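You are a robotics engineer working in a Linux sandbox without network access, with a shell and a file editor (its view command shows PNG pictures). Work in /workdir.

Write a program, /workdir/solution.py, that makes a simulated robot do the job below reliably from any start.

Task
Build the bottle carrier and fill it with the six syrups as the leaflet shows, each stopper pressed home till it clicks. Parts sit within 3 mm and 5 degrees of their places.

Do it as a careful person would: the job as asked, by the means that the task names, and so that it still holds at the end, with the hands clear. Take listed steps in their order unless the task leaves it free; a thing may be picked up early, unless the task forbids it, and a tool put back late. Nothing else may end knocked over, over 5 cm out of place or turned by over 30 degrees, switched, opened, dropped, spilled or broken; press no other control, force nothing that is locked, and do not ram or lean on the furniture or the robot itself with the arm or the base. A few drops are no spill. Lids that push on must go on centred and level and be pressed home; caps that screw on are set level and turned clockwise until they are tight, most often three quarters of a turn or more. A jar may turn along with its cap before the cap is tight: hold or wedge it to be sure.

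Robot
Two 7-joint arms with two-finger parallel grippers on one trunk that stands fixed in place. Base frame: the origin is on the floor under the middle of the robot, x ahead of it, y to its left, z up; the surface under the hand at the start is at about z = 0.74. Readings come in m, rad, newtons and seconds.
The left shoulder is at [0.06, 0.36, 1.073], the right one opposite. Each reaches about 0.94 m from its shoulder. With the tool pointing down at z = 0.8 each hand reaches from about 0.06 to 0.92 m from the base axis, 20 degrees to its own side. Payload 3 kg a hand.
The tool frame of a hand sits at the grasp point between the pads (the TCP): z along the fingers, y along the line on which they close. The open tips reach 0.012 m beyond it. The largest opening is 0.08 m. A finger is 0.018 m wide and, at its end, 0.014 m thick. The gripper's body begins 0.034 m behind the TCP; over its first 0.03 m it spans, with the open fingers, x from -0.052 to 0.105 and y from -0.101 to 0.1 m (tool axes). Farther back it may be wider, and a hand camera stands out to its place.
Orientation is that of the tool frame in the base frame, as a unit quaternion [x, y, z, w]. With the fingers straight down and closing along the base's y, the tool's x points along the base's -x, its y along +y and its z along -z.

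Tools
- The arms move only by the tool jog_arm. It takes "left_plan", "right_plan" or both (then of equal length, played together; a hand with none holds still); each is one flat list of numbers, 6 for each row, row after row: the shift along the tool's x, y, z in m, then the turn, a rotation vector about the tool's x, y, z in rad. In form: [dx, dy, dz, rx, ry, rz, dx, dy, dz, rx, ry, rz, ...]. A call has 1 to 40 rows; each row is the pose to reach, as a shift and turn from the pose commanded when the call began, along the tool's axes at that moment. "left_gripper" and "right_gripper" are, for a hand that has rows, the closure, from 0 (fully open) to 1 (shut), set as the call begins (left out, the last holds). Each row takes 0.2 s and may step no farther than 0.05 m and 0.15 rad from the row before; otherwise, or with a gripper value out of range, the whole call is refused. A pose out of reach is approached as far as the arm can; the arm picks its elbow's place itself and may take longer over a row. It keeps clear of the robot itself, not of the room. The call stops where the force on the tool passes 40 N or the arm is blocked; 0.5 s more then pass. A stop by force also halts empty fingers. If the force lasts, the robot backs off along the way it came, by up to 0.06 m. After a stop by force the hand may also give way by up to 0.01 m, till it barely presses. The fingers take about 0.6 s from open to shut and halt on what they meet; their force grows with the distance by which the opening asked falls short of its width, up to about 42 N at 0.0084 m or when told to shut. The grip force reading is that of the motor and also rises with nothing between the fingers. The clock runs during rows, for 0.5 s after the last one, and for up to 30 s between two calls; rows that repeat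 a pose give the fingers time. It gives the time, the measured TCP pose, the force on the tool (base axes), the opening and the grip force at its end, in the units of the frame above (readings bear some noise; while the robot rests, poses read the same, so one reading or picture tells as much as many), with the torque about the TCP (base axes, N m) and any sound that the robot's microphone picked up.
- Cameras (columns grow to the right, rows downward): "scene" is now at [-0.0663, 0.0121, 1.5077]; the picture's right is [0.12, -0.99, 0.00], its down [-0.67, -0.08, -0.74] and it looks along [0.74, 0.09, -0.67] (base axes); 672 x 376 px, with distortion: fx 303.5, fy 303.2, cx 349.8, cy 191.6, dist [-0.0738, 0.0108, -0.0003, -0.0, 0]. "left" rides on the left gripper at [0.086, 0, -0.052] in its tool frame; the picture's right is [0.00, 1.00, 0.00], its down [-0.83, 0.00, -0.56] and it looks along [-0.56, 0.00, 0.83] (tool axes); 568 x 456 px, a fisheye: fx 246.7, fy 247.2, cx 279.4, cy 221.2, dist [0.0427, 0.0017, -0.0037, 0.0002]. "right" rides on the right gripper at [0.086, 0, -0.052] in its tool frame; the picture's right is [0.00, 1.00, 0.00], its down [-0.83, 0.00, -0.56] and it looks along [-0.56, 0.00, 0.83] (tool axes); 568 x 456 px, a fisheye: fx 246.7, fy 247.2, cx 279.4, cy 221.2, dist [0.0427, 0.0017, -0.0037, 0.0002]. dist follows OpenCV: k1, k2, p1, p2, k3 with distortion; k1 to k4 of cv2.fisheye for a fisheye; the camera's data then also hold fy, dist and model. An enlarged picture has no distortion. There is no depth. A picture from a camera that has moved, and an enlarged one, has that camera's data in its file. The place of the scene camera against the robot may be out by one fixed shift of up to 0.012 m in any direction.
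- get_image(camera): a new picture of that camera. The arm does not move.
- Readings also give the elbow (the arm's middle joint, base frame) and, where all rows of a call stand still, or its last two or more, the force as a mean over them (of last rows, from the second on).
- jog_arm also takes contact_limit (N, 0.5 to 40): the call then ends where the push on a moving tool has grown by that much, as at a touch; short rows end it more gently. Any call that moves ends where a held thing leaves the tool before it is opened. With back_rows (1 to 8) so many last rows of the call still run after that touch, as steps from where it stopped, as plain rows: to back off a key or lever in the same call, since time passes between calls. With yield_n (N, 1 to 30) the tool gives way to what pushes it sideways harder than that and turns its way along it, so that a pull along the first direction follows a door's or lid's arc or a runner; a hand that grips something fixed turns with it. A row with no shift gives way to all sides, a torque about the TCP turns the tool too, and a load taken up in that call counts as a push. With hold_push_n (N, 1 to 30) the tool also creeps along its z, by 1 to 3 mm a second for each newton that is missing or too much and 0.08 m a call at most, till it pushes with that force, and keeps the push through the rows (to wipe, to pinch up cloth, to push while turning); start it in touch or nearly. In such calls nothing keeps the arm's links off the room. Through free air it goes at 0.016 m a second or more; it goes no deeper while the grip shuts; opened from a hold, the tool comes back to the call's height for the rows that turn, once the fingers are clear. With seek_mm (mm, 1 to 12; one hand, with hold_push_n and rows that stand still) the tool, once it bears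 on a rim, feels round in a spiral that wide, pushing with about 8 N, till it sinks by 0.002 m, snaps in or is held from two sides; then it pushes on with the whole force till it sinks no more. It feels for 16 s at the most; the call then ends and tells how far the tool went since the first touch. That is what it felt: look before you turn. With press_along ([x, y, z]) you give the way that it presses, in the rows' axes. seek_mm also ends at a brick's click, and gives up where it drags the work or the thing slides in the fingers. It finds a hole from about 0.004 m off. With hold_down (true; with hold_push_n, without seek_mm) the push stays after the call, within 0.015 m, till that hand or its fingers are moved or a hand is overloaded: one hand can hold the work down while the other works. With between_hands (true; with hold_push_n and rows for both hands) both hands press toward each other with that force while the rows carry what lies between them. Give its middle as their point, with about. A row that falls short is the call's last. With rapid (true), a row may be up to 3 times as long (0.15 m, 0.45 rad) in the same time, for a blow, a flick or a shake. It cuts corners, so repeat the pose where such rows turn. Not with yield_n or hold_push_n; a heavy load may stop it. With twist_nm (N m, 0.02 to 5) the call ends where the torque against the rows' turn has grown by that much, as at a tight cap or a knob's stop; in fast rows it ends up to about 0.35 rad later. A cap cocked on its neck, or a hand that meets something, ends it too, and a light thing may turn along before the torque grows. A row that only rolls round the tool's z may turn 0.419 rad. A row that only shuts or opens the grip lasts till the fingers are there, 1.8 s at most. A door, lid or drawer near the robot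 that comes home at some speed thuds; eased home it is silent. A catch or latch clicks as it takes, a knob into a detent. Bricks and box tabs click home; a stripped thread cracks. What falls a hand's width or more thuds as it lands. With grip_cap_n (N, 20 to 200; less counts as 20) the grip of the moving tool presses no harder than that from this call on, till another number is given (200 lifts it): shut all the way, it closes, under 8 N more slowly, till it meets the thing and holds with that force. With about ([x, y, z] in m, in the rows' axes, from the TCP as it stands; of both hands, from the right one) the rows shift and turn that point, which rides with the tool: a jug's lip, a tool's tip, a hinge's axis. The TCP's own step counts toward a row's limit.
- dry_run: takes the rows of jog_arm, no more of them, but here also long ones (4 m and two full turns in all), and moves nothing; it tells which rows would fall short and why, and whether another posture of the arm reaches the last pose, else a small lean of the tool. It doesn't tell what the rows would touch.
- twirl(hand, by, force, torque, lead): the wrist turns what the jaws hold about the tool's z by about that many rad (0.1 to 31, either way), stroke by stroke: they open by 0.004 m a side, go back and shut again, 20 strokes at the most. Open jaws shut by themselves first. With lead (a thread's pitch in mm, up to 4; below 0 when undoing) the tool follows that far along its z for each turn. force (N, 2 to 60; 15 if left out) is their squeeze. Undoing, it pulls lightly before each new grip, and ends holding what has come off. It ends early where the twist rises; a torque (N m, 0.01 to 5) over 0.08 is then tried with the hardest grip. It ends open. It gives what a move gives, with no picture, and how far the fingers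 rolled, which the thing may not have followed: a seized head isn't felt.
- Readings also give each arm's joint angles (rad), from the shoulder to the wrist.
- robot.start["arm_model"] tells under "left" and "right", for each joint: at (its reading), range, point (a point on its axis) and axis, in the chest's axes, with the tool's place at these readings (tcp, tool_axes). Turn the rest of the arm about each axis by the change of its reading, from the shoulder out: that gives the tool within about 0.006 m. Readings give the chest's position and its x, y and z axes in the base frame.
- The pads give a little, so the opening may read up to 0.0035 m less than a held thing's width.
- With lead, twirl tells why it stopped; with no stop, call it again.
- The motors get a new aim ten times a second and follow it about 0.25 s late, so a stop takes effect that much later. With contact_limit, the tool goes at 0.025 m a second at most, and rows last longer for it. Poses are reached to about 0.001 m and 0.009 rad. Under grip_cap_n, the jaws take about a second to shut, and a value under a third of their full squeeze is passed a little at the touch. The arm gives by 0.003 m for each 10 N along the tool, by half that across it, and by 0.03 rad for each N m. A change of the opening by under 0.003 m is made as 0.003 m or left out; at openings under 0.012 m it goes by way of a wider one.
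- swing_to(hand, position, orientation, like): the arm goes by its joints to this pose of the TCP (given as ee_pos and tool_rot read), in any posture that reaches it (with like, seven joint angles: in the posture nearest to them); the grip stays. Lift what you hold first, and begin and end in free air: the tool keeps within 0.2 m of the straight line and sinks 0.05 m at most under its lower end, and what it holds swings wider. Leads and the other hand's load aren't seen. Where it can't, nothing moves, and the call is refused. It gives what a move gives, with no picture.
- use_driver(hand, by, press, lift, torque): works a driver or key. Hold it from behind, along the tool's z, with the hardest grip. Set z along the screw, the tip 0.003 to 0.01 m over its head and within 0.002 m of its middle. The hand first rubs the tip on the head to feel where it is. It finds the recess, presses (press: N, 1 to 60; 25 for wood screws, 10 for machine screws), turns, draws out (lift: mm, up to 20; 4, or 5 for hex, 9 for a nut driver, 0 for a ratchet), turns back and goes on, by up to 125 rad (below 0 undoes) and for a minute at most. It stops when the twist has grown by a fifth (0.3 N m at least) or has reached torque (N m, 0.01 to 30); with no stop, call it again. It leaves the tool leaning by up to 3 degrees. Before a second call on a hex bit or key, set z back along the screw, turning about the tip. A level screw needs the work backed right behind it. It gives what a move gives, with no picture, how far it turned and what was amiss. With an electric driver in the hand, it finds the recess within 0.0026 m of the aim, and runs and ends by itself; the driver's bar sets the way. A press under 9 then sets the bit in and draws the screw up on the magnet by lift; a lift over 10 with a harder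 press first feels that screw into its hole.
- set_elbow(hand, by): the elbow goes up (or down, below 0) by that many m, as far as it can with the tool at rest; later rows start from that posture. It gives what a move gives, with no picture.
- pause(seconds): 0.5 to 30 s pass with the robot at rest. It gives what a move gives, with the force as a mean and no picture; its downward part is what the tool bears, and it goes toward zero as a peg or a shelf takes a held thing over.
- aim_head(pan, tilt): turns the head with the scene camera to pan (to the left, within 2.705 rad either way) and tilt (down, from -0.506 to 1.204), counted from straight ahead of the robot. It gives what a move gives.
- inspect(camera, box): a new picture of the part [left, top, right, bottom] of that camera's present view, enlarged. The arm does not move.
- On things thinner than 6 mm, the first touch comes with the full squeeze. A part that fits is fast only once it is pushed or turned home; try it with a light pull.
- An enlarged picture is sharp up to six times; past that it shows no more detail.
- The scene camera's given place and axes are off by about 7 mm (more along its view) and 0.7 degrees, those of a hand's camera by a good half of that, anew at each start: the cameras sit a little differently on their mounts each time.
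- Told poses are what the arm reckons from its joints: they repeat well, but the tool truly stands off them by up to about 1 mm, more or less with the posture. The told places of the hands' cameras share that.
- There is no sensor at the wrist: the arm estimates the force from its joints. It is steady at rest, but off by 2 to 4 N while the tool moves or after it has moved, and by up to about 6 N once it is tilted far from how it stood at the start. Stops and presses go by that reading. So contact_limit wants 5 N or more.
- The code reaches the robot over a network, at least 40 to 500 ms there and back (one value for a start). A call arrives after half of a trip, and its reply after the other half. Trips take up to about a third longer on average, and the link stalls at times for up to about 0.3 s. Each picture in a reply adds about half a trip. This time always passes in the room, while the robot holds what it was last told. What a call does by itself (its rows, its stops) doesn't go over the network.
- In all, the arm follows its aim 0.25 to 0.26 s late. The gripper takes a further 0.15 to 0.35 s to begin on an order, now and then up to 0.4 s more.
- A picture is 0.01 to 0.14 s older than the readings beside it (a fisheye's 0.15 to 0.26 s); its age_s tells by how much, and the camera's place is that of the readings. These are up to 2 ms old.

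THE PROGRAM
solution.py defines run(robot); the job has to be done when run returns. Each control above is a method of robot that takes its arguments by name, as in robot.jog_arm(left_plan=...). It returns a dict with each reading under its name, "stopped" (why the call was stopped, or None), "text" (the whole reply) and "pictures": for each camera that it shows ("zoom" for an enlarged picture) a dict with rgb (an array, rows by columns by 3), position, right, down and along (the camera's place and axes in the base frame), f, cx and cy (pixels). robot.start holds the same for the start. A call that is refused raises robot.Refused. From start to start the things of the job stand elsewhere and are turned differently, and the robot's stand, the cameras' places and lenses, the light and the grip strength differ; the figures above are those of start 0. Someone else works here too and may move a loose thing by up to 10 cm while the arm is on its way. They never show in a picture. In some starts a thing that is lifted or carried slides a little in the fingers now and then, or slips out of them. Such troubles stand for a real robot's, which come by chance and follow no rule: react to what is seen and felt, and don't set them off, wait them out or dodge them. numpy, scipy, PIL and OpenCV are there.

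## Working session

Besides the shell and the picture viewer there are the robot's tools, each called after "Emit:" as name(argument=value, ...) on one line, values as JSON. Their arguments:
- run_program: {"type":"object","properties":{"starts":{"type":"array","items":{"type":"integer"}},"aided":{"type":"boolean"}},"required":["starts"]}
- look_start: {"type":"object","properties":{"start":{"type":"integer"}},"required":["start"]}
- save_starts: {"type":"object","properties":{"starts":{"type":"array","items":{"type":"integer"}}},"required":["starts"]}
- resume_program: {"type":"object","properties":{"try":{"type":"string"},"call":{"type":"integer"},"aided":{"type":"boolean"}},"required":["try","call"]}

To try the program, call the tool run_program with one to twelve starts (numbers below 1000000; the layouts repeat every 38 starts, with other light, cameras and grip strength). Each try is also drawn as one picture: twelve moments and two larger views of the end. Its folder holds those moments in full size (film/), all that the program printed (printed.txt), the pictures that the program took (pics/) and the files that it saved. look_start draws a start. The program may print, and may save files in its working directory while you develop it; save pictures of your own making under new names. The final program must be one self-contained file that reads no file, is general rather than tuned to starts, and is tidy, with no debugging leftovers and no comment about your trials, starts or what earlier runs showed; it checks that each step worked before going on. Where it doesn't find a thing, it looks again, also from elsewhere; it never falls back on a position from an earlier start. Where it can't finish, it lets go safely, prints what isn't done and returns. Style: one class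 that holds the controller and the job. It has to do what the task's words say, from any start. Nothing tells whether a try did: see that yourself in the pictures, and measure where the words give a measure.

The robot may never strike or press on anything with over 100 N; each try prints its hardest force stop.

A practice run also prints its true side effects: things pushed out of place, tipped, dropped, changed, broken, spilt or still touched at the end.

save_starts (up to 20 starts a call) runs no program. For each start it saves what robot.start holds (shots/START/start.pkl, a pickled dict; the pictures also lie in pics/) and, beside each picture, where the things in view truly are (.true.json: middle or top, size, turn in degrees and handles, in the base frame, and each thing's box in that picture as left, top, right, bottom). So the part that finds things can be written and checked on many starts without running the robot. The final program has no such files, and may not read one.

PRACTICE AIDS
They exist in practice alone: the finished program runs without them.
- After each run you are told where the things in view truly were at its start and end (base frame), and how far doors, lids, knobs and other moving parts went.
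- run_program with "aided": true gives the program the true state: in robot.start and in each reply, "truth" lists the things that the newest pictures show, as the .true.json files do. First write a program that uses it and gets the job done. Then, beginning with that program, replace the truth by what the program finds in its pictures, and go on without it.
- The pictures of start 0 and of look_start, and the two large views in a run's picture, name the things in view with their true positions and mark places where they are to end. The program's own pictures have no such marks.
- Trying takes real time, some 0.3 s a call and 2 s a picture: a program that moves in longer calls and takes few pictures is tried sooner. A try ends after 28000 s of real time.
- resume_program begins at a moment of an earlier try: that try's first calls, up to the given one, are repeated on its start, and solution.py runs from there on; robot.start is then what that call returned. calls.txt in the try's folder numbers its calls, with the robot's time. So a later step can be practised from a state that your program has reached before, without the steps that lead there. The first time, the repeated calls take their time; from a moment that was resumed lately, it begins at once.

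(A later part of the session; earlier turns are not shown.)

```bash
cd /workdir && cat src/e_grasps.py src/f_robot.py
```

```text
# ------------------------------------------------------------------------------------ grasps
# A grasp is the tool's pose in the frame of the part. The fingers close along the part's y; they
# point along its x at a slope of 0 degrees, and along the way in at 90 degrees.

SLACK = 10 * MM
ROD_LEFT = 0.012
ELBOW_OUT = [-1.7, 0.73, 1.9, 2.2, -0.66, 1.27]


def grasp(x, z, slope, width, cost=0.0, facing=1, y=0.0):
    angle = np.radians(slope)
    tool = axes(np.multiply((x, y, z), MM), (np.cos(angle), 0, -np.sin(angle)),
                facing * np.array([np.sin(angle), 0, np.cos(angle)]))
    return Record(pose=tool, width=width * MM, cost=cost, slope=angle)


def tip_depth(lean):
    """How far the lowest corner of a leaning finger lies under the TCP, in mm."""
    return 12 * np.cos(np.radians(lean)) + 9 * abs(np.sin(np.radians(lean)))


def from_above(xs, tip, width, leans, y=0.0):
    """Grasps of a standing part that bring the finger tips down to the height tip."""
    return [grasp(x, tip + tip_depth(lean), 90 - lean, width, abs(lean) / 40 + abs(abs(x) - abs(xs[0])) / 50, facing, y)
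            for x in xs for lean in leans for facing in ((1, -1) if lean < 15 else (1,))]


def from_beside(zs, tips, width, slopes, facings=(1,)):
    """Grasps of a lying part whose finger tips reach past its axis by tips, the first preferred."""
    return [grasp(tip - tip_depth(slope), z, slope, width,
                  abs(z - zs[0]) / 60 + abs(slope - slopes[0]) / 40 + (tips[0] - tip) / 12, facing)
            for z in zs for tip in tips for slope in slopes for facing in facings]


def fitting(grasps, spins, mouths=(), push=0, passes=(), seat=None, aims=((0, 0, 0),) * 3):
    return Record(grasps=grasps, turns=[turn(Z, 2 * PI * i / spins) for i in range(spins)],
                  mouths=np.multiply(mouths, MM), push=push, passes=passes, seat=seat, aims=np.multiply(aims, MM))


# For each kind: the grasps with which it can be fitted, its symmetry, how far from home it enters
# each opening on its way (mm), the push that it may take (N), the grasps with which it can be
# handed over, and the cradle that it may lie in. A long part can't be rubbed into its opening, so
# it is aimed at one spot after another (mm outward, sideways and up); the socket of a post is
# bevelled on its inner side only.
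FITTINGS = {
    "crate": fitting(from_above((0,), 34, 8, (0, 12, 22), 65) + from_above((0,), 34, 8, (0, 12, 22), -65), 2),
    "long divider": fitting(from_above((0,), 46, 6, (12, 22)), 2, (52,), 10),
    "short divider": fitting(from_above((-26, 26), 47, 6, (12, 22)), 2, (72, 52, 36), 10),
    "bottle": fitting(from_above((0,), 134, 26, (0, 10, 18)), 16, (72, 52), 8),
    "stopper": fitting(from_above((0,), 15.5, 28, (0, 12, 20, 28, 36, 44)), 16, (15,), 28),
    "post": fitting(from_beside((205, 195), (10, 5.2), 50, (20, 14)), 2, (52,), 10,
                    from_beside((120, 140, 100, 160, 80, 60), (5.2,), 50, (0, -12, 12, -24), (1, -1)),
                    aims=[(out, 0, 0) for out in (-1.1, -1.9, -0.4, -2.7, -1.2, 0.4)]),
    "peg": fitting(from_beside((41,), (14, 8, 4.2), 18, (27, 23)), 24, (20, 12), 12,
                   from_beside((8,), (14, 8), 8, (0,), (1, -1)), block((5, 17), (-14, 14), (21, 47))),
    "rod": fitting(from_beside((238,), (14, 7), 16, (16,)), 24, (235, 27), 8, (),
                   union(block((0, 20), (-14, 14), (29, 41)), block((0, 20), (-14, 14), (209, 221))),
                   [(0, 0, 0), (0, 0, 1.5), (0, 0, -1.5), (0, 1.5, 0), (0, -1.5, 0)]),
}


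def variants(kind, where):
    """The poses in which a part of this kind looks the same as at where."""
    if SHAPES[kind].profile is not None:
        where = axes(where[:3, 3], where[:3, 2], X if abs(where[2, 2]) > 0.7 else -Z)
    ends = [where, where @ end_for_end(kind)][:1 + (kind == "rod")]
    return [end @ spin for end in ends for spin in FITTINGS[kind].turns]


def arm_cost(hand, tool):
    """Grows as the arm nears the end of its reach or of its wrist's range, and as the tool leans."""
    if stretch(hand, tool) > 0.697 or tool[2, 2] > 0.2:
        return np.inf
    twist = abs(tool_coords(hand, tool)[5] - middle_twist(hand, tool))
    return (np.inf if twist > 2.7 else (twist / 2.7) ** 4 / 2 + 1.5 * abs(tool[2, 1])
            + max(0.0, stretch(hand, tool) - 0.64) ** 2 / 0.05 ** 2)


def room_cost(hand, tool, width, obstacles):
    """Grows as the open hand or the forearm comes near an obstacle."""
    fingers = clearance(obstacles, apply(tool, finger_points(width + SLACK)), 0.004)
    if fingers < 0.3 * MM:
        return np.inf
    body = clearance(obstacles, apply(tool, HAND_POINTS), 0.015)
    if body < 0.003:
        return np.inf
    forearm = clearance(obstacles, forearm_points(hand, tool), 0.04)
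    return np.inf if forearm < 0.005 else 0.5 * (1 - fingers / 0.004) + (1 - body / 0.015) + 1.5 * (1 - forearm / 0.04)


def best_stance(hand, poses, held, obstacles, bound=np.inf):
    """Cost and part's pose of the best way to hold a part at one of poses, if under the bound."""
    best = bound, None
    for cost, i in sorted((arm_cost(hand, where @ held.pose), i) for i, where in enumerate(poses)):
        if cost >= best[0]:
            break
        cost += room_cost(hand, poses[i] @ held.pose, held.width, obstacles)
        best = (cost, poses[i]) if cost < best[0] else best
    return best if best[1] is not None else (np.inf, None)


def facing_pose(giver, given, taken, place):
    """Pose of an upright part between two facing hands, with the giver's TCP at place."""
    tilt = (taken.slope - given.slope) / 2
    where = axes((0, 0, 0), Z, -SIDE[giver] * Y) @ turn(Y, tilt)
    return pose(place - apply(where, given.pose[:3, 3])) @ where


# --------------------------------------------------------------------------------- the robot

def leaflet():
    """The places of all parts in the order of the leaflet, in the frame of the crate (x to the left)."""
    def slot(kind, hand, place, turned=(0, 0, 0), colour=None, on=None):
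        return Record(kind=kind, hand=hand, place=pose(np.multiply(place, MM), turned),
                      colour=colour or KINDS[kind].colours[0], on=on, part=None, locked=kind != "stopper")

    dividers = [slot("long divider", "right", (0, 0, 8))]
    dividers += [slot("short divider", "right", (x, 0, 8), Z * PI / 2) for x in (32, -32)]
    bottles = [slot("bottle", "left", (x, y, 8), colour=syrup)
               for x, syrup in zip((-64.2, 0, 64.2), SYRUPS) for y in (-32, 32)]
    stoppers = [slot("stopper", "left", (0, 0, 150), on=bottle) for bottle in bottles]
    posts = [slot("post", hand, (103.8 * SIDE[hand], 0, 8)) for hand in ("right", "left")]
    pegs = [slot("peg", hand, (98 * SIDE[hand], 0, 38), Y * SIDE[hand] * PI / 2) for hand in HANDS]
    return dividers + bottles + stoppers + posts + pegs + [slot("rod", "right", (125, 0, 226), -Y * PI / 2)]


class Mishap(Exception):
    """A step did not go as planned and may be tried again."""


class Builder:
    """Drives the robot through the job and keeps track of where every part is."""

    def __init__(self, robot):
        self.robot = robot
        self.readings = dict(robot.start)
        self.aims = {hand: self.tool(hand) for hand in HANDS}
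        self.lenses = robot.start["pictures"]
        self.mounts = {hand: CAMERA_MOUNT for hand in HANDS}
        self.gains = {hand: np.ones(3) for hand in HANDS}
        self.loads = {hand: None for hand in HANDS}
        self.parts, self.crate, self.slots = [], None, leaflet()
        self.calibrated, self.doubts, self.clicks, self.watcher = set(), [], 0, None

    # ---------------------------------------------------------------------------- moving

    def tool(self, hand):
        turned = Rotation.from_quat(self.readings[hand + "_tool_rot"])
        return pose(self.readings[hand + "_ee_pos"], turned.as_rotvec())

    def gap(self, hand):
        return self.readings[hand + "_finger_gap"]

    def force(self, hand):
        return np.array(self.readings[hand + "_force"])

    def rows(self, hand, path):
        steps = [inv(self.aims[hand]) @ tool for tool in path]
        return [float(value) for step in steps for value in (*step[:3, 3], *rotvec_of(step))]

    def jog(self, hand, path, gap=None, **options):
        """Plays a list of tool poses and returns why that was stopped, or None."""
        if gap is not None:
            options[hand + "_gripper"] = float(np.clip(1 - gap / OPENING, 0, 1))
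        while path:
            turns = [norm(rotvec_of(inv(self.aims[hand]) @ tool)) for tool in path[:40]]
            count = next((i for i, angle in enumerate(turns) if angle > 2.6), len(turns))
            self.readings = self.robot.jog_arm(**{hand + "_plan": self.rows(hand, path[:count])}, **options)
            stopped, aim, tool = self.readings["stopped"], path[count - 1], self.tool(hand)
            self.clicks += any(sound in str(self.readings.get("heard")) for sound in ("snap", "click"))
            error = inv(aim) @ tool
            astray = stopped or "seek_mm" in options or norm(error[:3, 3]) > 4 * MM or norm(rotvec_of(error)) > 0.03
            self.aims[hand] = tool if astray else aim @ pose(0.3 * error[:3, 3], 0.15 * rotvec_of(error))
            if self.loads[hand]:
                self.loads[hand].pose = tool @ inv(self.loads[hand].grasp)
            if stopped:
                return stopped
            path = path[count:]
            if astray and path:
                path = path_between(hand, tool, path[0], 0.04) + path[1:]
        return None

    def move(self, hand, *goals, step=0.04, rests=1, **options):
        """Goes through the goals in straight lines and rests at the last."""
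        path = []
        for start, end in zip((self.aims[hand], *goals), goals):
            path += path_between(hand, start, end, step)
        return self.jog(hand, path + path[-1:] * rests, **options)

    def go(self, hand, *goals, **options):
        """A move through free air, which nothing should stop."""
        if stopped := self.move(hand, *goals, **options):
            raise Mishap(f"the {hand} hand was stopped: {stopped}")

    def grip(self, hand, gap):
        self.jog(hand, [self.aims[hand]] * 5, gap=gap)

    def hand_solids(self, hand):
        return placed(union(finger_solids(self.gap(hand)), HAND_BODY), self.tool(hand))

    def obstacles(self, *ignored):
        """The solids of the table and of all parts that are not in a hand."""
        skipped = [id(part) for part in (*ignored, *self.loads.values())]
        return union(TABLE_TOP, *(placed(SHAPES[part.kind].solids, part.pose)
                                  for part in self.parts if id(part) not in skipped))

    def travel(self, hand, goal, margin=0.02, gap=None, **options):
        """Goes to goal as low as it can while hand and load keep clear of everything."""
        start, load = self.aims[hand], self.loads[hand]
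        obstacles = union(self.obstacles(), placed(TABLE_TOP, shift(z=0.02)))
        points = [HAND_POINTS[::2], finger_points(max(self.gap(hand), gap or 0))[::3]]
        points = np.vstack(points + ([apply(inv(load.grasp), SHAPES[load.kind].points)] if load else []))
        for height in np.arange(min(start[2, 3], goal[2, 3]), 1.25, 0.015):
            above = raised(start, height), raised(goal, height)
            sweep = [above[0]] + path_between(hand, *above, 0.025, 0.15)
            if all(clearance(obstacles, np.vstack([apply(tool, points), forearm_points(hand, tool)[::3]])) > margin for tool in sweep):
                break
        legs = np.array_split(sweep, 1 + int(norm(goal[:3, 2] - start[:3, 2]) / 0.7))
        for i, leg in enumerate(legs):
            self.go(hand, *[above[0]] * (i == 0 and bool(height > start[2, 3])), leg[-1], gap=gap, rests=0, **options)
            self.mind_elbow(hand, leg[-1])
        self.go(hand, goal, **options)
        if norm(self.tool(hand)[:3, 3] - goal[:3, 3]) > 1.5 * MM:
            self.go(hand, goal)
        if norm(self.tool(hand)[:3, 3] - goal[:3, 3]) > 5 * MM:
            raise Mishap(f"the {hand} hand does not reach its goal")

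    def mind_elbow(self, hand, tool):
        """Keeps the elbow swung outward, so that the forearm is where the plans expect it."""
        def off(swivel):
            return arm_posture(hand, self.aims[hand], swivel)[0] - self.readings[hand + "_elbow"]

        with suppress(self.robot.Refused):
            if norm(off(SWIVEL)) > norm(off(-0.5 * SWIVEL)):
                above = raised(tool, 1.09)
                self.go(hand, above, rests=0)
                self.readings = self.robot.swing_to(
                    hand=hand, position=above[:3, 3].tolist(), orientation=self.readings[hand + "_tool_rot"],
                    like=ELBOW_OUT + self.readings[hand + "_joint angles"][6:])
                self.aims[hand] = self.tool(hand)
            if norm(off(SWIVEL)) > 0.03:
                self.readings = self.robot.set_elbow(hand=hand, by=float(off(SWIVEL)[2]))
                self.aims[hand] = self.tool(hand)

    def park(self, hand):
        resting = tool_pose((0.52, 0.48 * SIDE[hand], 1.1, 0, 0, 0))
        self.watcher = None
        if norm(self.tool(hand)[:3, 3] - resting[:3, 3]) > 0.02:
            self.travel(hand, resting, 0.04)

    def watch(self, hand):
        """Aims the camera of an empty hand at the crate from the side."""
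        if self.watcher != hand:
            way = np.array([0.17, -0.32 * SIDE[hand], -0.25])
            camera = axes(self.crate.pose[:3, 3] + Z * 0.1 - way, way, np.cross(Z, way))
            self.travel(hand, camera @ inv(CAMERA_MOUNT), 0.04, gap=OPENING)
            self.watcher = hand

    # --------------------------------------------------------------------------- looking

    def look(self, hand, points, margin=10):
        """A view of the given points through the camera of that hand."""
        camera = self.tool(hand) @ self.mounts[hand]
        box = fisheye_box(self.lenses[hand], camera, points, margin)
        picture = self.robot.inspect(camera=hand, box=box)["pictures"]["zoom"]
        return make_view(picture, camera, union(*map(self.hand_solids, HANDS)), self.gains[hand])

    def calibrate(self, hand):
        """Finds how the camera sits on the hand from where it sees the fingers."""
        if hand in self.calibrated:
            return
        tool, gap = self.tool(hand), self.gap(hand)
        finger = box_corners((-0.013, gap / 2 - 0.005, -0.028), (0.013, gap / 2 + 0.025, 0.016))
        views = [self.look(hand, apply(tool, finger * (1, side, 1)), 6) for side in (1, -1)]
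        for view in views:
            view.hands = TABLE_TOP
        seen, share = fit(finger_shape(gap), tool, views, [0.004] * 3 + [0.007] * 3, views[0].camera)
        if share > 0.8:
            self.mounts[hand] = inv(seen) @ views[0].camera
            self.calibrated.add(hand)

    def overviews(self, hand, again):
        """Views of this hand's half of the table from high above; again, from other places."""
        views, places = [], {"right": (0.04, -0.18, -0.4), "left": (0.15, 0.35, 0.55)}[hand]
        for y in np.array(places) + again * 0.07 * SIDE[hand]:
            self.travel(hand, tool_pose((0.67 - 0.07 * again, y, 1.1, 0, -0.28, PI)), 0.04, gap=OPENING)
            self.calibrate(hand)
            views.append(self.look(hand, box_corners((0.54, y - 0.26, TABLE), (0.98, y + 0.26, TABLE)), 0))
        gains = white_balance(views)
        self.gains[hand] = self.gains[hand] * gains
        for view in views:
            view.image, view.least = view.image * gains.astype(np.float32), view.least * gains.mean()
        return views

    def survey(self):
        """Checks that the known parts are still there, and finds the others."""
        views = []
        for again in (0, 1):
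            for hand in HANDS:
                self.park(OTHER[hand])
                views += self.overviews(hand, again)
            fitted = [id(slot.part) for slot in self.slots]
            for part in [part for part in self.parts if part.kind != "tray" and id(part) not in fitted]:
                if not self.sight(part, views_of(views, part.pose)):
                    self.parts = [other for other in self.parts if other is not part]
            self.parts += find_parts(views, self.parts, self.doubts)
            if len(self.parts) == sum(about.count for about in KINDS.values()):
                break
        crate = next(iter(self.all_of("crate")), None)
        if crate is None:
            raise Mishap("the crate is not to be seen")
        if self.crate is not None and self.crate is not crate:
            self.shift_crate(min(variants("crate", crate.pose), key=lambda where: norm(where - self.crate.pose)))
            crate.pose = self.crate.pose
        self.crate = crate

    def all_of(self, kind):
        return [part for part in self.parts if part.kind == kind]

    def shift_crate(self, where):
        motion = where @ inv(self.crate.pose)
        for part in [self.crate] + [slot.part for slot in self.slots if slot.part]:
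            part.pose = motion @ part.pose

    def others(self, part):
        """The solids that may hide something of the part."""
        trays = [placed(solids, shift(z=0.006)) for solids in solids_of(self.all_of("tray")) if part is self.crate]
        return trays + solids_of(other for other in self.parts if other.kind != "tray" and other is not part)

    def side_view(self, points):
        """The watching hand's view of the points, brought into line with what is known of the crate."""
        crate = self.crate
        view = self.look(self.watcher, np.vstack([points, corners_of(crate)]))
        where, share = fit(SHAPES["crate"], crate.pose, [view], [1.5 * MM] * 3 + [0.003] * 3, view.camera, self.others(crate))
        if share > 0.5:
            view.camera = crate.pose @ inv(where) @ view.camera
        return view

    def look_at(self, hand, part):
        return self.look(hand, corners_of(part), 14)

    def sight(self, part, views, play=3 * MM):
        """Measures a part anew that is not in a hand, and tells whether it is still there."""
        guess = pose((*part.pose[:2, 3], TABLE), Z * heading_of(part.pose)) if part is self.crate else part.pose
        near, far = (measure(part.kind, guess, views, self.others(part), reach) for reach in (0.35 * play, play))
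        seen = far if far.share > near.share + 0.03 else near
        faint = (seen.share < 0.35 or seen.score < 0.2) if part.colour == "dark wood" else seen.share < 0.55
        if faint or seen.colour != part.colour:
            return False
        if part is self.crate:
            self.shift_crate(seen.pose)
        part.pose = seen.pose
        return True

    def sight_load(self, hand, views, play=2 * MM):
        """Measures how the part lies in the fingers, where it can slide and swing about their axis."""
        part, tool = self.loads[hand], self.tool(hand)
        spread = (play, 0.3 * MM, play, 0.006, 15 * play, 0.006)
        where, share = fit(SHAPES[part.kind], tool @ inv(part.grasp), views, spread, tool, self.others(part))
        if share > 0.4:
            part.pose, part.grasp = where, inv(where) @ tool
        return share > 0.4
```

```bash
cd /workdir && cat src/g_handling.py src/h_job.py
```

```text
    # -------------------------------------------------------------------------- grasping

    def plan_pick(self, hand, part, grasps, goal=None):
        """The best of the grasps for taking the part and, if given, for setting it at the goal.

        A post that lies on its edge may be taken askew, since the fingers roll it into line.
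        """
        seat = FITTINGS[part.kind].seat
        starts, around = variants(part.kind, part.pose), self.obstacles()
        if seat and middle_of(part)[2] > TABLE + 0.017:
            around = union(around, placed(seat, starts[0]))
        best = Record(cost=np.inf)
        for skew in (0, 0.1, -0.1, 0.2, -0.2) if part.kind == "post" else (0,):
            for held in sorted(grasps, key=lambda held: held.cost):
                base = held.cost + 6 * abs(skew)
                cost, start = best_stance(hand, [start @ turn(Z, skew) for start in starts], held, around, best.cost - base)
                more, end = (0, None) if goal is None or start is None else self.plan_goal(hand, part, held, goal)
                if base + cost + more < best.cost:
                    best = Record(cost=base + cost + more, hand=hand, part=part, held=held, start=start, skew=skew, end=end)
        return best

    def plan_goal(self, hand, part, held, goal):
        around = union(self.obstacles(part), placed(SHAPES[part.kind].solids, goal))
        ends = [end for end in variants(part.kind, goal) if end[:3, 2] @ goal[:3, 2] > 0]
        if part.kind == "rod":
            around, ends = self.obstacles(part), [end @ shift(z=ROD_LEFT) for end in ends]
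        return best_stance(hand, ends, held, around)

    def close_on(self, hand, part, held):
        """Moves the open fingers round the part, shuts them, and checks that they hold it."""
        before, target = self.aims[hand], part.pose @ held.pose
        if self.move(hand, target, step=0.004, contact_limit=8):
            self.move(hand, self.aims[hand] @ shift(z=-0.5 * MM), rests=0)
        arrived = norm(self.tool(hand)[:3, 3] - target[:3, 3]) < 3.5 * MM
        if arrived:
            self.grip(hand, 0)
        if not arrived or not -3.5 * MM < self.gap(hand) - held.width < 2 * MM:
            self.grip(hand, held.width + SLACK)
            self.move(hand, before)
            raise Mishap(f"the {part.kind} was not where the fingers went for it")
        self.loads[hand], part.grasp, part.width = part, held.pose, self.gap(hand)

    def pick(self, plan):
        hand, part, held = plan.hand, plan.part, plan.held
        part.pose = plan.start @ turn(Z, -plan.skew)
        self.park(OTHER[hand])
        self.travel(hand, shift(z=0.05) @ plan.start @ held.pose, gap=held.width + 2 * SLACK)
        if not self.sight(part, [self.look_at(hand, part)]):
            self.forget(part)
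            raise Mishap(f"the {part.kind} is not where it was")
        part.origin, part.pose = part.pose, part.pose @ turn(Z, plan.skew)
        self.move(hand, shift(z=0.03) @ part.pose @ held.pose, gap=held.width + SLACK, rests=0)
        self.close_on(hand, part, held)
        self.move(hand, shift(z=0.02) @ self.aims[hand], step=0.005, rests=0)
        self.check_load(hand)

    def forget(self, part):
        """Strikes a part off the list, so that it is sought anew, and doubts what looks like it there."""
        self.parts = [other for other in self.parts if other is not part]
        self.doubts.append(part)

    def holds(self, hand):
        return self.loads[hand] is not None and abs(self.gap(hand) - self.loads[hand].width) < 2.5 * MM

    def check_load(self, hand):
        if not self.holds(hand):
            raise Mishap(f"the {self.loads[hand].kind} slipped out of the fingers")

    def release(self, hand, back=0.035):
        part, self.loads[hand] = self.loads[hand], None
        self.grip(hand, part.width + SLACK)
        self.move(hand, self.aims[hand] @ shift(z=-back), step=0.012)

    def free_places(self, hand, part):
        """Poses in which the part could rest: where it lay, then on free spots of the table."""
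        yield part.origin
        obstacles, model = self.obstacles(), SHAPES[part.kind]
        rest = KINDS[part.kind].rests[0][0]
        rest = shift(z=TABLE - apply(rest, model.points)[:, 2].min()) @ rest
        for y in self.crate.pose[1, 3] + np.arange(0, 0.5, 0.04) * SIDE[hand]:
            for x, angle in product(self.crate.pose[0, 3] + np.array([0.17, 0.11, 0.04]), np.arange(8) * PI / 4):
                for lift in (0, 0.004):
                    where = shift(x, y, lift) @ turn(Z, angle) @ rest
                    if clearance(obstacles, apply(shift(z=0.003) @ where, model.points), 0.003) > 0.002:
                        yield where
                        break

    def put_down(self, hand):
        """Sets the load back where it lay, or on a free spot, and lets go."""
        part, obstacles = self.loads[hand], self.obstacles()
        held = Record(pose=part.grasp, width=part.width)
        for where in self.free_places(hand, part):
            ends = [shift(z=0.006) @ end for end in variants(part.kind, where) if end[:3, 2] @ where[:3, 2] > 0]
            cost, end = best_stance(hand, ends, held, obstacles)
            if cost < 3:
                self.park(OTHER[hand])
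                self.travel(hand, shift(z=0.025) @ end @ part.grasp)
                self.move(hand, shift(z=-0.007) @ end @ part.grasp, step=0.002, contact_limit=6)
                self.release(hand)
                return
        raise Mishap(f"there is no room to put the {part.kind} down")

    def hand_over(self, giver, given, taken):
        """Passes the load to the other hand, over the table and as low as there is room."""
        taker, part, obstacles = OTHER[giver], self.loads[giver], self.obstacles()
        for height in np.arange(0.96, 1.2, 0.02):
            where = facing_pose(giver, given, taken, (self.crate.pose[0, 3] - 0.01, self.crate.pose[1, 3] - 0.22, height))
            tools = where @ given.pose, where @ turn(Z, PI) @ taken.pose
            points = [apply(tool @ shift(z=z), HAND_POINTS) for tool in tools for z in (0, -0.06)]
            if clearance(obstacles, np.vstack([*points, apply(where, SHAPES[part.kind].points)])) > 0.03:
                break
        self.travel(giver, where @ part.grasp, 0.03)
        self.check_load(giver)
        self.sight_load(giver, [self.look_at(giver, part)])
        self.travel(taker, shift(y=0.06 * SIDE[taker]) @ part.pose @ turn(Z, PI) @ taken.pose, 0.03, gap=taken.width + 2 * SLACK)
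        where, share = fit(SHAPES[part.kind], part.pose, [self.look_at(taker, part)],
                           [2 * MM] * 3 + [0.02] * 3, self.tool(giver), self.others(part))
        part.pose = (where if share > 0.4 else part.pose) @ turn(Z, PI)
        self.move(taker, shift(y=0.025 * SIDE[taker]) @ part.pose @ taken.pose, rests=0)
        self.close_on(taker, part, taken)
        self.loads[giver] = None
        self.grip(giver, given.width + 2 * SLACK)
        self.move(giver, self.aims[giver] @ shift(z=-0.06), step=0.015, rests=0)
        self.check_load(taker)

    def loose_parts(self, slot):
        fitted = [id(other.part) for other in self.slots]
        return [part for part in self.parts if (part.kind, part.colour) == (slot.kind, slot.colour) and id(part) not in fitted]

    def fetch(self, slot):
        """Brings a part for the slot into the slot's hand, held so that it can be fitted."""
        fitting, hand, goal = FITTINGS[slot.kind], slot.hand, self.goal(slot)
        plans = []
        for part in self.loose_parts(slot):
            plans.append(self.plan_pick(hand, part, fitting.grasps, goal))
            for passes, first in ((1, OTHER[hand]), (2, hand)):
                plans.append(self.plan_pick(first, part, fitting.passes))
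                plans[-1].cost, plans[-1].passes = plans[-1].cost + 3 * passes, passes
        plan = min(plans, key=lambda plan: plan.cost, default=Record(cost=np.inf))
        if plan.cost == np.inf:
            raise Mishap(f"no {slot.kind} can be reached")
        self.pick(plan)
        held = plan.held
        if plan.end is None:
            last = min(fitting.grasps, key=lambda last: last.cost + self.plan_goal(hand, plan.part, last, goal)[0])
            if plan.passes == 2:
                between = next(other for other in fitting.passes if abs(other.pose[2, 3] - held.pose[2, 3]) > 0.03)
                self.hand_over(hand, held, between)
                held = between
            self.hand_over(OTHER[hand], held, last)
            self.park(OTHER[hand])
            held = last
        return held

    # --------------------------------------------------------------------------- fitting

    def goal(self, slot):
        if slot.on:
            return axes(apply(slot.on.part.pose, slot.place[:3, 3]), Z, X)
        if slot.kind == "rod":
            near, far = (apply(other.part.pose, (0, 0, 0.218)) for other in self.slots if other.kind == "post")
            way = unit(far - near)
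            return axes((far + near) / 2 + 0.125 * way, -way, -Z)
        return self.crate.pose @ slot.place

    def bases(self, slot):
        """The parts that take the one of this slot."""
        if slot.kind == "rod":
            return [other.part for other in self.slots if other.kind == "post"]
        return [slot.on.part if slot.on else self.crate]

    def matching(self, slot, where):
        """The goal of the slot, turned about its axis to lie nearest to where."""
        goal = self.goal(slot)
        if SHAPES[slot.kind].profile is not None:
            return axes(goal[:3, 3], goal[:3, 2], where[:3, 0])
        return max(variants(slot.kind, goal), key=lambda variant: variant[:3, 0] @ where[:3, 0])

    def height_in(self, slot, part):
        """How far the part still has to go in."""
        return (inv(self.goal(slot)) @ part.pose)[2, 3]

    def observe(self, slot, part, detail, play):
        """Measures the part and its bases anew, with a close look at the points in detail.

        Returns whether the part was seen, and whether the bases were.
        """
        hand, bases = slot.hand, self.bases(slot)
        whole = np.vstack([corners_of(other) for other in (part, *bases)])
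        views = [self.look(hand, detail, 20), self.look(hand, whole)]
        if self.watcher:
            self.sight(self.crate, views)
            views.append(self.side_view(whole))
        based = all([self.sight(base, views) for base in bases])
        return self.sight_load(hand, views, play) if self.loads[hand] else self.sight(part, views, play), based

    def line_up(self, slot, mouth, offset):
        """Brings the load just before an opening on its way in, by sight of both."""
        hand, part, end = slot.hand, self.loads[slot.hand], SHAPES[slot.kind].corners * (1, 1, 0)
        for play in (5 * MM, 2 * MM, 2 * MM, 2 * MM):
            self.check_load(hand)
            opening = apply(self.matching(slot, part.pose) @ shift(z=mouth), 1.3 * end)
            seen, based = self.observe(slot, part, np.vstack([apply(part.pose, end), opening]), play)
            if not seen:
                raise Mishap(f"the {slot.kind} can't be seen in the fingers")
            if not based:
                raise Mishap(f"the place of the {slot.kind} is not where it was")
            wanted = pose(offset) @ self.matching(slot, part.pose) @ shift(z=mouth + 4 * MM)
            lead = part.pose[:3, 3] - self.tool(hand)[:3, 3] + self.aims[hand][:3, 3]
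            if norm(wanted[:3, 3] - lead) < 2 * MM and norm(rotvec_of(inv(part.pose) @ wanted)) < 0.012:
                self.move(hand, pose(wanted[:3, 3] - lead) @ self.aims[hand], rests=0)
                return
            if self.move(hand, wanted @ part.grasp, step=0.004, contact_limit=7):
                self.move(hand, pose(wanted[:3, 2] * 4 * MM) @ self.aims[hand])

    def slide(self, slot, start, end, limit):
        """Moves the hand along the way in, slowly where the part may snag; tells whether it met something."""
        heights, snags = [start], np.r_[FITTINGS[slot.kind].mouths, 0, end]
        while heights[-1] > end:
            heights.append(max(end, heights[-1] - (1 if np.abs(snags - heights[-1]).min() < 7 * MM else 4) * MM))
        back = self.goal(slot)[:3, 2]
        path = [pose(back * (height - start)) @ self.aims[slot.hand] for height in heights]
        return self.jog(slot.hand, path[1:] + path[-1:], contact_limit=limit)

    def advance(self, slot, end):
        """Takes the load in till it is that far from home, feeling for the way where it snags."""
        hand, part, push = slot.hand, self.loads[slot.hand], FITTINGS[slot.kind].push
        for _ in range(4):
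            stopped = self.slide(slot, self.height_in(slot, part), end or -2 * MM, 7)
            self.check_load(hand)
            if stopped and self.height_in(slot, part) > end + 2.5 * MM:
                self.observe(slot, part, corners_of(part), 2 * MM)
            height = self.height_in(slot, part)
            if not stopped or height < end + 2.5 * MM:
                return True
            if FITTINGS[slot.kind].aims.any():
                break
            along = -self.goal(slot)[:3, 2] @ self.aims[hand][:3, :3]
            self.jog(hand, [self.aims[hand]] * 2, hold_push_n=min(push, 12), seek_mm=3, press_along=along.tolist())
            if self.height_in(slot, part) > height - 1.5 * MM:
                break
        return False

    def relieve(self, slot, unloaded):
        """Takes the push off the part, given the force that was read before it."""
        back = self.goal(slot)[:3, 2]
        push = (self.force(slot.hand) - unloaded) @ back
        if push > 5:
            self.move(slot.hand, pose(back * push * 0.3 * MM) @ self.aims[slot.hand], rests=0)

    def withdraw(self, slot, mouth):
        """Draws the load straight back till it is clear of an opening."""
        way = mouth + 0.012 - self.height_in(slot, self.loads[slot.hand])
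        if way > 0:
            self.move(slot.hand, pose(self.goal(slot)[:3, 2] * way) @ self.aims[slot.hand], step=0.004)

    def enter(self, slot, mouth, end):
        """Takes the load through an opening, on to that far from home."""
        for aim in FITTINGS[slot.kind].aims:
            self.line_up(slot, mouth, self.crate.pose[:3, :3] @ aim * SIDE[slot.hand])
            if self.advance(slot, end):
                return
            self.withdraw(slot, mouth)
        raise Mishap(f"the {slot.kind} does not go in")

    def approach(self, slot, part, held, height):
        """Takes the hand to where it would hold the part that far before its place."""
        end = self.plan_goal(slot.hand, part, held, self.goal(slot))[1]
        if end is None:
            raise Mishap(f"the place of the {slot.kind} is out of reach")
        if slot.kind.endswith(("divider", "rod")):
            self.watch(OTHER[slot.hand])
        tool = part.grasp if self.loads[slot.hand] else held.pose @ shift(z=-0.04)
        self.travel(slot.hand, self.matching(slot, end) @ shift(z=height) @ tool, 0.015, step=0.03)

    def insert(self, slot, held):
        hand, part, fitting = slot.hand, self.loads[slot.hand], FITTINGS[slot.kind]
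        self.approach(slot, part, held, fitting.mouths[0] + 0.02)
        self.check_load(hand)
        unloaded, clicks = self.force(hand), self.clicks
        try:
            for mouth, end in zip(fitting.mouths, (fitting.mouths[1] + 8 * MM, ROD_LEFT) if slot.kind == "rod" else (0,)):
                self.enter(slot, mouth, end)
            if slot.kind == "stopper" and self.clicks == clicks:
                self.slide(slot, 0, -0.012, fitting.push - 4)
            self.relieve(slot, unloaded)
        except Mishap:
            if self.holds(hand):
                self.withdraw(slot, fitting.mouths[0])
                raise
            if slot.kind != "rod":
                part.pose = self.matching(slot, part.pose)
        self.release(hand)
        slot.locked |= self.clicks > clicks
        self.settle(slot, part, held)

    def press(self, slot, part, held, beyond):
        """Pushes on the part's end with the shut fingers till it is that far past home, or won't go on."""
        hand, clicks = slot.hand, self.clicks
        height, tool = self.height_in(slot, part), held.pose.copy()
        tool[2, 3] = SHAPES[slot.kind].corners[:, 2].max() + (tip_depth(90 - np.degrees(held.slope)) + 5) * MM
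        tool = self.matching(slot, part.pose) @ shift(z=height) @ tool
        self.move(hand, tool @ shift(z=-0.03), gap=0, rests=4)
        if not self.move(hand, tool, step=0.004, contact_limit=8):
            self.slide(slot, height + 5 * MM, -beyond, FITTINGS[slot.kind].push + 4)
        self.move(hand, tool, tool @ shift(z=-0.035), step=0.012, gap=None)
        slot.locked |= self.clicks > clicks

    def stands_in(self, slot, part):
        """Whether the part is in line with the slot and has entered it, though it may not be home."""
        error = inv(self.matching(slot, part.pose)) @ part.pose
        return (norm(apply(error, SHAPES[slot.kind].middle)[:2]) < 4 * MM and error[2, 2] > np.cos(0.09)
                and -0.012 < error[2, 3] < FITTINGS[slot.kind].mouths[-1])

    def sight_rod(self, slot, rod):
        """Measures how far the rod is through the posts, in one view that shows all three."""
        self.watch(OTHER[slot.hand])
        views = [self.side_view(np.vstack([corners_of(part) for part in (rod, *self.bases(slot))]))]
        for post in self.bases(slot):
            self.sight(post, views)
        guess = self.matching(slot, rod.pose) @ shift(z=self.height_in(slot, rod))
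        spread = (0.3 * MM, 0.3 * MM, 8 * MM, 0.002, 0.002, 1e-4)
        rod.pose, share = fit(SHAPES["rod"], guess, views, spread, guess @ shift(z=0.125), self.others(rod))
        return share > 0.55

    def settle(self, slot, part, held):
        """Checks by sight that a part which was let go is in its place, and pushes it home if it stands out."""
        beyond = 0.0
        for _ in range(6):
            seen = self.sight_rod(slot, part) if slot.kind == "rod" else self.observe(slot, part, corners_of(part), 3 * MM)[0]
            log('error', seen, fmt(inv(self.matching(slot, part.pose)) @ part.pose))
            if not (seen and self.stands_in(slot, part)):
                if self.watcher:
                    break
                self.watch(OTHER[slot.hand])
            elif slot.locked and self.height_in(slot, part) < (1.4 if slot.kind in ("peg", "rod") else 3) * MM:
                slot.part = part
                return
            else:
                beyond += min(self.height_in(slot, part), 2 * MM)
                self.press(slot, part, held, beyond if slot.locked else 0.015)
        if slot.kind == "stopper" and slot.locked:
            slot.part = part
            return
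        raise Mishap(f"the {slot.kind} is not in its place")

    def fill(self, slot):
        """Fits a part into the slot, or finishes one that is in it already."""
        for part in self.loose_parts(slot):
            if self.stands_in(slot, part):
                goal = self.goal(slot)
                held = min(FITTINGS[slot.kind].grasps, key=lambda held: held.cost + self.plan_goal(slot.hand, part, held, goal)[0])
                self.park(OTHER[slot.hand])
                self.approach(slot, part, held, self.height_in(slot, part))
                return self.settle(slot, part, held)
        self.insert(slot, self.fetch(slot))
    # --------------------------------------------------------------------------- the job

    def place_crate(self):
        """Sets the crate across the front of the gap between the trays, where both arms reach it."""
        trays, crate = [middle_of(tray) for tray in self.all_of("tray")], self.crate
        if len(trays) < 2:
            raise Mishap("a tray is not to be seen")
        inside = [slot.part for slot in self.slots if slot.part]
        around, outline = self.obstacles(crate, *inside), SHAPES["crate"].points + Z * 0.006
        goals = [pose(np.mean(trays, axis=0) * (1, 1, 0) + (x, y, TABLE), Z * PI / 2)
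                 for x in (-0.095, -0.07, -0.045, -0.02) for y in (0, -0.02, 0.02)]
        goal = max(goals, key=lambda goal: clearance(around, apply(goal, outline), 0.005))
        if not inside and (norm((crate.pose - goal)[:2, 3]) > 0.015 or abs(crate.pose[0, 0]) > 0.08):
            self.carry_crate(goal)
        if not inside and crate.pose[1, 0] < 0:
            crate.pose = crate.pose @ turn(Z, PI)

    def carry_crate(self, goal):
        crate = self.crate
        plan = min((self.plan_pick(hand, crate, FITTINGS["crate"].grasps, goal) for hand in HANDS), key=lambda plan: plan.cost)
        if plan.cost == np.inf:
            raise Mishap("the crate can't be reached")
        self.pick(plan)
        hand, start = plan.hand, crate.pose
        first, last = (tool_coords(hand, where @ crate.grasp)[5] for where in (start, plan.end))
        way = [pose((1 - k) * start[:3, 3] + k * (plan.end[:3, 3] + Z * 0.02), Z * (heading_of(start) + k * (last - first)))
               for k in np.linspace(0.1, 1, 10)]
        if self.move(hand, *[where @ crate.grasp for where in way], step=0.01):
            raise Mishap("the crate did not get to its place")
        self.move(hand, plan.end @ crate.grasp, step=0.002, contact_limit=8)
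        self.release(hand, 0.06)
        if not self.sight(crate, [self.look_at(hand, crate)]):
            raise Mishap("the crate is not where it was set down")

    def empty_hands(self):
        """Puts down what is still held, forgets what was lost, and lifts the hands."""
        for hand in HANDS:
            if self.holds(hand):
                self.put_down(hand)
            self.loads[hand] = None
        for hand in HANDS:
            if self.aims[hand][2, 3] < 1.08:
                self.move(hand, raised(self.aims[hand], 1.08), rests=0)

    def build(self):
        for hand in HANDS:
            self.calibrate(hand)
        for _ in range(8):
            try:
                self.empty_hands()
                self.survey()
                self.place_crate()
                self.go_on()
                break
            except (Mishap, self.robot.Refused) as mishap:
                print(f"Trouble: {mishap}.")
        with suppress(Mishap, self.robot.Refused):
            self.empty_hands()
            for hand in HANDS:
                self.park(hand)
        for slot in self.slots:
            if not slot.part:
                print(f"Not done: the {slot.kind} is not fitted.")

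    def go_on(self):
        for slot in self.slots:
            if not slot.part:
                self.fill(slot)


def run(robot):
    Builder(robot).build()
```

```bash
cd /workdir && cat dev/dbg.py dev/sm.py dev/lg.sh dev/res.py dev/sub.py build.sh; ls; ls tries 2>/dev/null | tail -20
```

```text
# ---- development layer
import pickle, time, json, builtins, traceback, copy
np.set_printoptions(precision=4, suppress=True, linewidth=200)
LOGF = open('log.txt', 'w')
def log(*a):
    builtins.print(*a, file=LOGF, flush=True)
def print(*a):
    if not (a[0].startswith('Not done') and SPY.nd): builtins.print(*a, f'@{SPY.n}')
    SPY.nd |= a[0].startswith('Not done'); log('!!', *a)
def fmt(T): return f"{(T[:3,3]*1000).round(1)}{(rotvec_of(T)*1000).round(0)}".replace('  ', ' ')
SPY = Record(near=None, nd=False, n=0, truth=None, clock=0, views=[], fits=[], states={}, reads=[])
class Spy:
    def __init__(s, robot): s.r = robot; s.start = robot.start; SPY.truth = robot.start.get('truth')
    def __getattr__(s, name):
        f = getattr(s.r, name)
        if name == 'Refused': return f
        def g(**k):
            r = f(**k); SPY.n += 1; SPY.truth = r.get('truth', SPY.truth); SPY.clock = r.get('clock', SPY.clock)
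            if name != 'inspect': SPY.reads.append(dict({a: b for a, b in r.items() if a not in ('pictures', 'text', 'truth', 'arm_model')}, n=SPY.n, name=name, moved=[h for h in HANDS if h + '_plan' in k or k.get('hand') == h]))
            if name in ('set_elbow', 'swing_to'):
                h = k['hand']; T = pose(r[h+'_ee_pos'], Rotation.from_quat(r[h+'_tool_rot']).as_rotvec())
                sw = min(np.arange(-2, 2.4, .02), key=lambda a: norm(arm_posture(h, T, a)[0] - r[h+'_elbow']))
                log(f"#{SPY.n} t{SPY.clock} {h[0]} {name} {k.get('by', 0):.3f} -> swivel {np.degrees(sw):.0f} {r[h+'_ee_pos']} q{r[h+'_joint angles']}", r['stopped'] or '', *[l for l in r['text'].split('\n') if l and not l.startswith(('clock', 'left', 'right', 'chest', 'head', 'truth'))])
            if name == 'jog_arm':
                for h in HANDS:
                    if h + '_plan' in k:
                        o = {a.replace('contact_limit', 'cl').replace(h + '_gripper', 'g'): round(b, 2) if isinstance(b, float) else b for a, b in k.items() if 'plan' not in a and 'along' not in a}
                        known = ('clock', 'left', 'right', 'chest', 'head', 'truth')
                        extra = [l.replace('the force on the tool changed by as much as was asked', 'TOUCH').split('; the commanded')[0] for l in r['text'].split('\n') if l and not l.startswith(known)]
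                        log(f"#{SPY.n} t{SPY.clock} {h[0]} n{len(k[h+'_plan'])//6} {r[h+'_ee_pos']} F{r[h+'_force']} g{r[h+'_finger_gap']*1000:.1f}/{r[h+'_finger_force']}".replace(', ', ' '), o or '', *extra)
            return r
        return g
_make_view, _fit = make_view, fit
def make_view(picture, camera, hands, gains=1.0):
    v = _make_view(picture, camera, hands, gains); v.n = len(SPY.views)
    SPY.views.append(dict(picture={k: picture[k] for k in ('f', 'cx', 'cy')}, camera=camera, hands=hands, gains=gains, call=SPY.n))
    return v
def fit(model, guess, views, spread, pivot=None, others=(), search=True):
    where, share = _fit(model, guess, views, spread, pivot, others, search)
    who = [f.name for f in traceback.extract_stack()]
    if 'find_parts' not in who and 'calibrate' not in who and 'survey' not in who:
        kind = next(k for k, m in SHAPES.items() if m is model)
        SPY.fits.append(dict(kind=kind, guess=guess, views=[v.n for v in views], spread=spread, pivot=pivot, others=union(*others) if others else None, where=where, share=share))
        P = pose(apply(guess, model.middle)) if pivot is None else pivot
        line = f"   fit{len(SPY.fits)-1} {kind} {'side ' if 'side_view' in who else '' if 'sight_rod' in who else 'in hand ' if pivot is not None else ''}{share:.2f} d{fmt(inv(P) @ where @ inv(guess) @ P)}"
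        if 'sight' not in who: log(line)
        elif SPY.near is None: SPY.near = line, share
        else: log(line + ' FAR' if share > SPY.near[1] + 0.03 else SPY.near[0]); SPY.near = None
    return where, share
def traced(name):
    f = getattr(Builder, name)
    def g(self, *a, **k):
        if name in ('place_crate', 'fill'):
            SPY.states[SPY.n] = copy.deepcopy({k: v for k, v in vars(self).items() if k not in ('robot', 'lenses')}); SPY.states[SPY.n]['readings'].pop('pictures', None); SPY.states[SPY.n]['lenses'] = self.lenses
        d = [getattr(x, 'kind', x if isinstance(x, str) else '') for x in a]
        if name == 'pick': p = a[0]; d = [p.hand, p.part.kind, f'cost {p.cost:.2f} slope {np.degrees(p.held.slope):.0f}', (p.held.pose[:3, 3] * 1000).round(1), tool_coords(p.hand, p.start @ p.held.pose).round(2), f'stretch {stretch(p.hand, p.start @ p.held.pose):.3f}']
        log('==', name, f'@{SPY.n}', *d)
        r = f(self, *a, **k)
        if name == 'survey': log('  ', *[f"{p.kind[:5]}{(middle_of(p)*1000).round().astype(int)}{p.score:.2f}" for p in self.parts])
        return r
    setattr(Builder, name, g)
for _n in ('survey', 'place_crate', 'watch', 'pick', 'hand_over', 'insert', 'fill', 'put_down', 'press', 'review', 'carry_crate'):
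    if hasattr(Builder, _n): traced(_n)
def finish(b):
    for p in b.parts:
        if p.kind != 'tray' and b.crate is not None: log('end', p.kind, fmt(inv(b.crate.pose) @ p.pose))
    pickle.dump(dict(views=SPY.views, fits=SPY.fits, states=SPY.states, reads=SPY.reads), open('views.pkl', 'wb'))
def run(robot):
    b = Builder(Spy(robot))
    try: job(b)
    except Exception: log(traceback.format_exc()); builtins.print(traceback.format_exc()[-400:])
    finish(b)
def job(b): b.build()
# python3 dev/sm.py RUN : one line of events for each slot of each start of the run
import sys,glob,re
for f in sorted(glob.glob(f'/workdir/runs/{int(sys.argv[1]):03d}_*/log.txt')):
    out=[]; peak=0
    for l in open(f):
        if l.startswith('== fill'): out.append('| '+l.split()[3][:2]+l.split()[2])
        elif l.startswith('== hand_over'): out.append('H')
        elif l.startswith('== press'): out.append('P')
        elif l.startswith('== put_down'): out.append('DOWN')
        elif l.startswith('!! Trouble'): out.append('<<'+l[12:70].strip()+'>>')
        elif l.startswith('error'):
            v=[float(x) for x in re.findall(r'-?\d+\.\d*',l)]
            if 'False' in l or max(map(abs,v[:3]))>1.4 or max(map(abs,v[3:]))>25: out.append(('?' if 'False' in l else 'e')+str(v).replace(' ',''))
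        elif l.startswith('#'):
            if 'seek_mm' in l: out.append('S')
            elif 'TOUCH' in l: out.append('t')
            if 'leant' in l or 'left the tool' in l or 'thud' in l or 'blocked' in l: out.append('!'+l.split()[0]+re.sub(r'.*g[-\d.]+/[-\d.]+ ','',l.strip())[:80])
        elif 'in hand' in l and 'fit' in l:
            v=[float(x) for x in re.findall(r'-?\d+\.\d*',l)]
            if max(map(abs,v[1:4]))>3 or max(map(abs,v[4:]))>45 or v[0]<.55: out.append('h'+str(v).replace(' ',''))
    print(f.split('/')[-2],' '.join(out).replace('.0,',',').replace('.0]',']'))
#!/bin/bash
# dev/lg.sh RUN from_call to_call : part of a log
f=$(ls -d /workdir/runs/$1*/ | head -1)log.txt
awk -v a=$2 -v b=$3 '/^#/{n=substr($1,2)+0} n>=a && n<=b' $f | grep -v '^ *File\|\^\^\|~~\|^end' | sed 's/  */ /g; s/ t[0-9.]* / /; s/\[ /[/g' | cut -c1-${4:-230}
# python3 dev/res.py RUN CALL [code] : builds solution.py that goes on from the state saved at that call
import sys,pickle,base64,glob,os,subprocess,json,zlib
sys.path.insert(0,'/workdir/dev')
from show import *
run=sys.argv[1]
if '_' not in run: run=os.path.basename(sorted(glob.glob(f'/workdir/runs/{int(run):03d}_*'))[0])
d=pickle.load(open(f'/workdir/runs/{run}/views.pkl','rb'))
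if len(sys.argv)<3: print({k:sum(s.part is not None for s in v['slots']) for k,v in d['states'].items()}); sys.exit()
st=d['states'][int(sys.argv[2])]
if 'lenses' not in st: st['lenses']=pickle.load(open(f"/workdir/shots/{run.split('start')[1]}/start.pkl",'rb'))['pictures']
st['lenses']={h:{k:(np.zeros(v.shape,np.uint8) if k=='rgb' else v) for k,v in st['lenses'][h].items()} for h in HANDS}
st['readings'].pop('pictures',None)
open('/workdir/dev/_res.py','w').write(f'''
import base64, zlib
def run(robot):
    b = Builder.__new__(Builder); vars(b).update(pickle.loads(zlib.decompress(base64.b64decode({base64.b64encode(zlib.compress(pickle.dumps(st)))!r}))))
    b.robot = Spy(robot); vars(b).setdefault('clicks', 0); SPY.n = {sys.argv[2]}
    for s, t in zip(b.slots, leaflet()):
        for k, v in vars(t).items():
            if k not in ('on', 'part', 'locked'): setattr(s, k, v)
    try:
        {sys.argv[3] if len(sys.argv)>3 else 'b.go_on()'}
    except Exception: log(traceback.format_exc()); builtins.print(traceback.format_exc()[-300:])
    finish(b)
''')
subprocess.run(['/workdir/build.sh','dev/dbg.py','dev/_res.py']); print(run,sys.argv[2])
def sub(f,a,b,n=1):
    f='/workdir/'+(f if '/' in f else [x for x in __import__('glob').glob('src/*.py',root_dir='/workdir') if x.startswith('src/'+f)][0])
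    s=open(f).read(); assert s.count(a)>=1,(f,a); assert n!=1 or s.count(a)==1,('many',f,a); open(f,'w').write(s.replace(a,b))

def cut(f,a,b,new):
    import glob
    f=[x for x in glob.glob('/workdir/src/*.py') if x.startswith('/workdir/src/'+f)][0]
    s=open(f).read(); i=s.index(a); j=s.index(b,i) if b else len(s); open(f,'w').write(s[:i]+new+s[j:])
#!/bin/bash
# ./build.sh [dev files...]  -> solution.py
cd /workdir && cat src/[a-z]_*.py "$@" > solution.py && python3 -m py_compile solution.py && wc -l solution.py
__pycache__
build.sh
dev
pics
runs
shots
solution.py
src
start0
```

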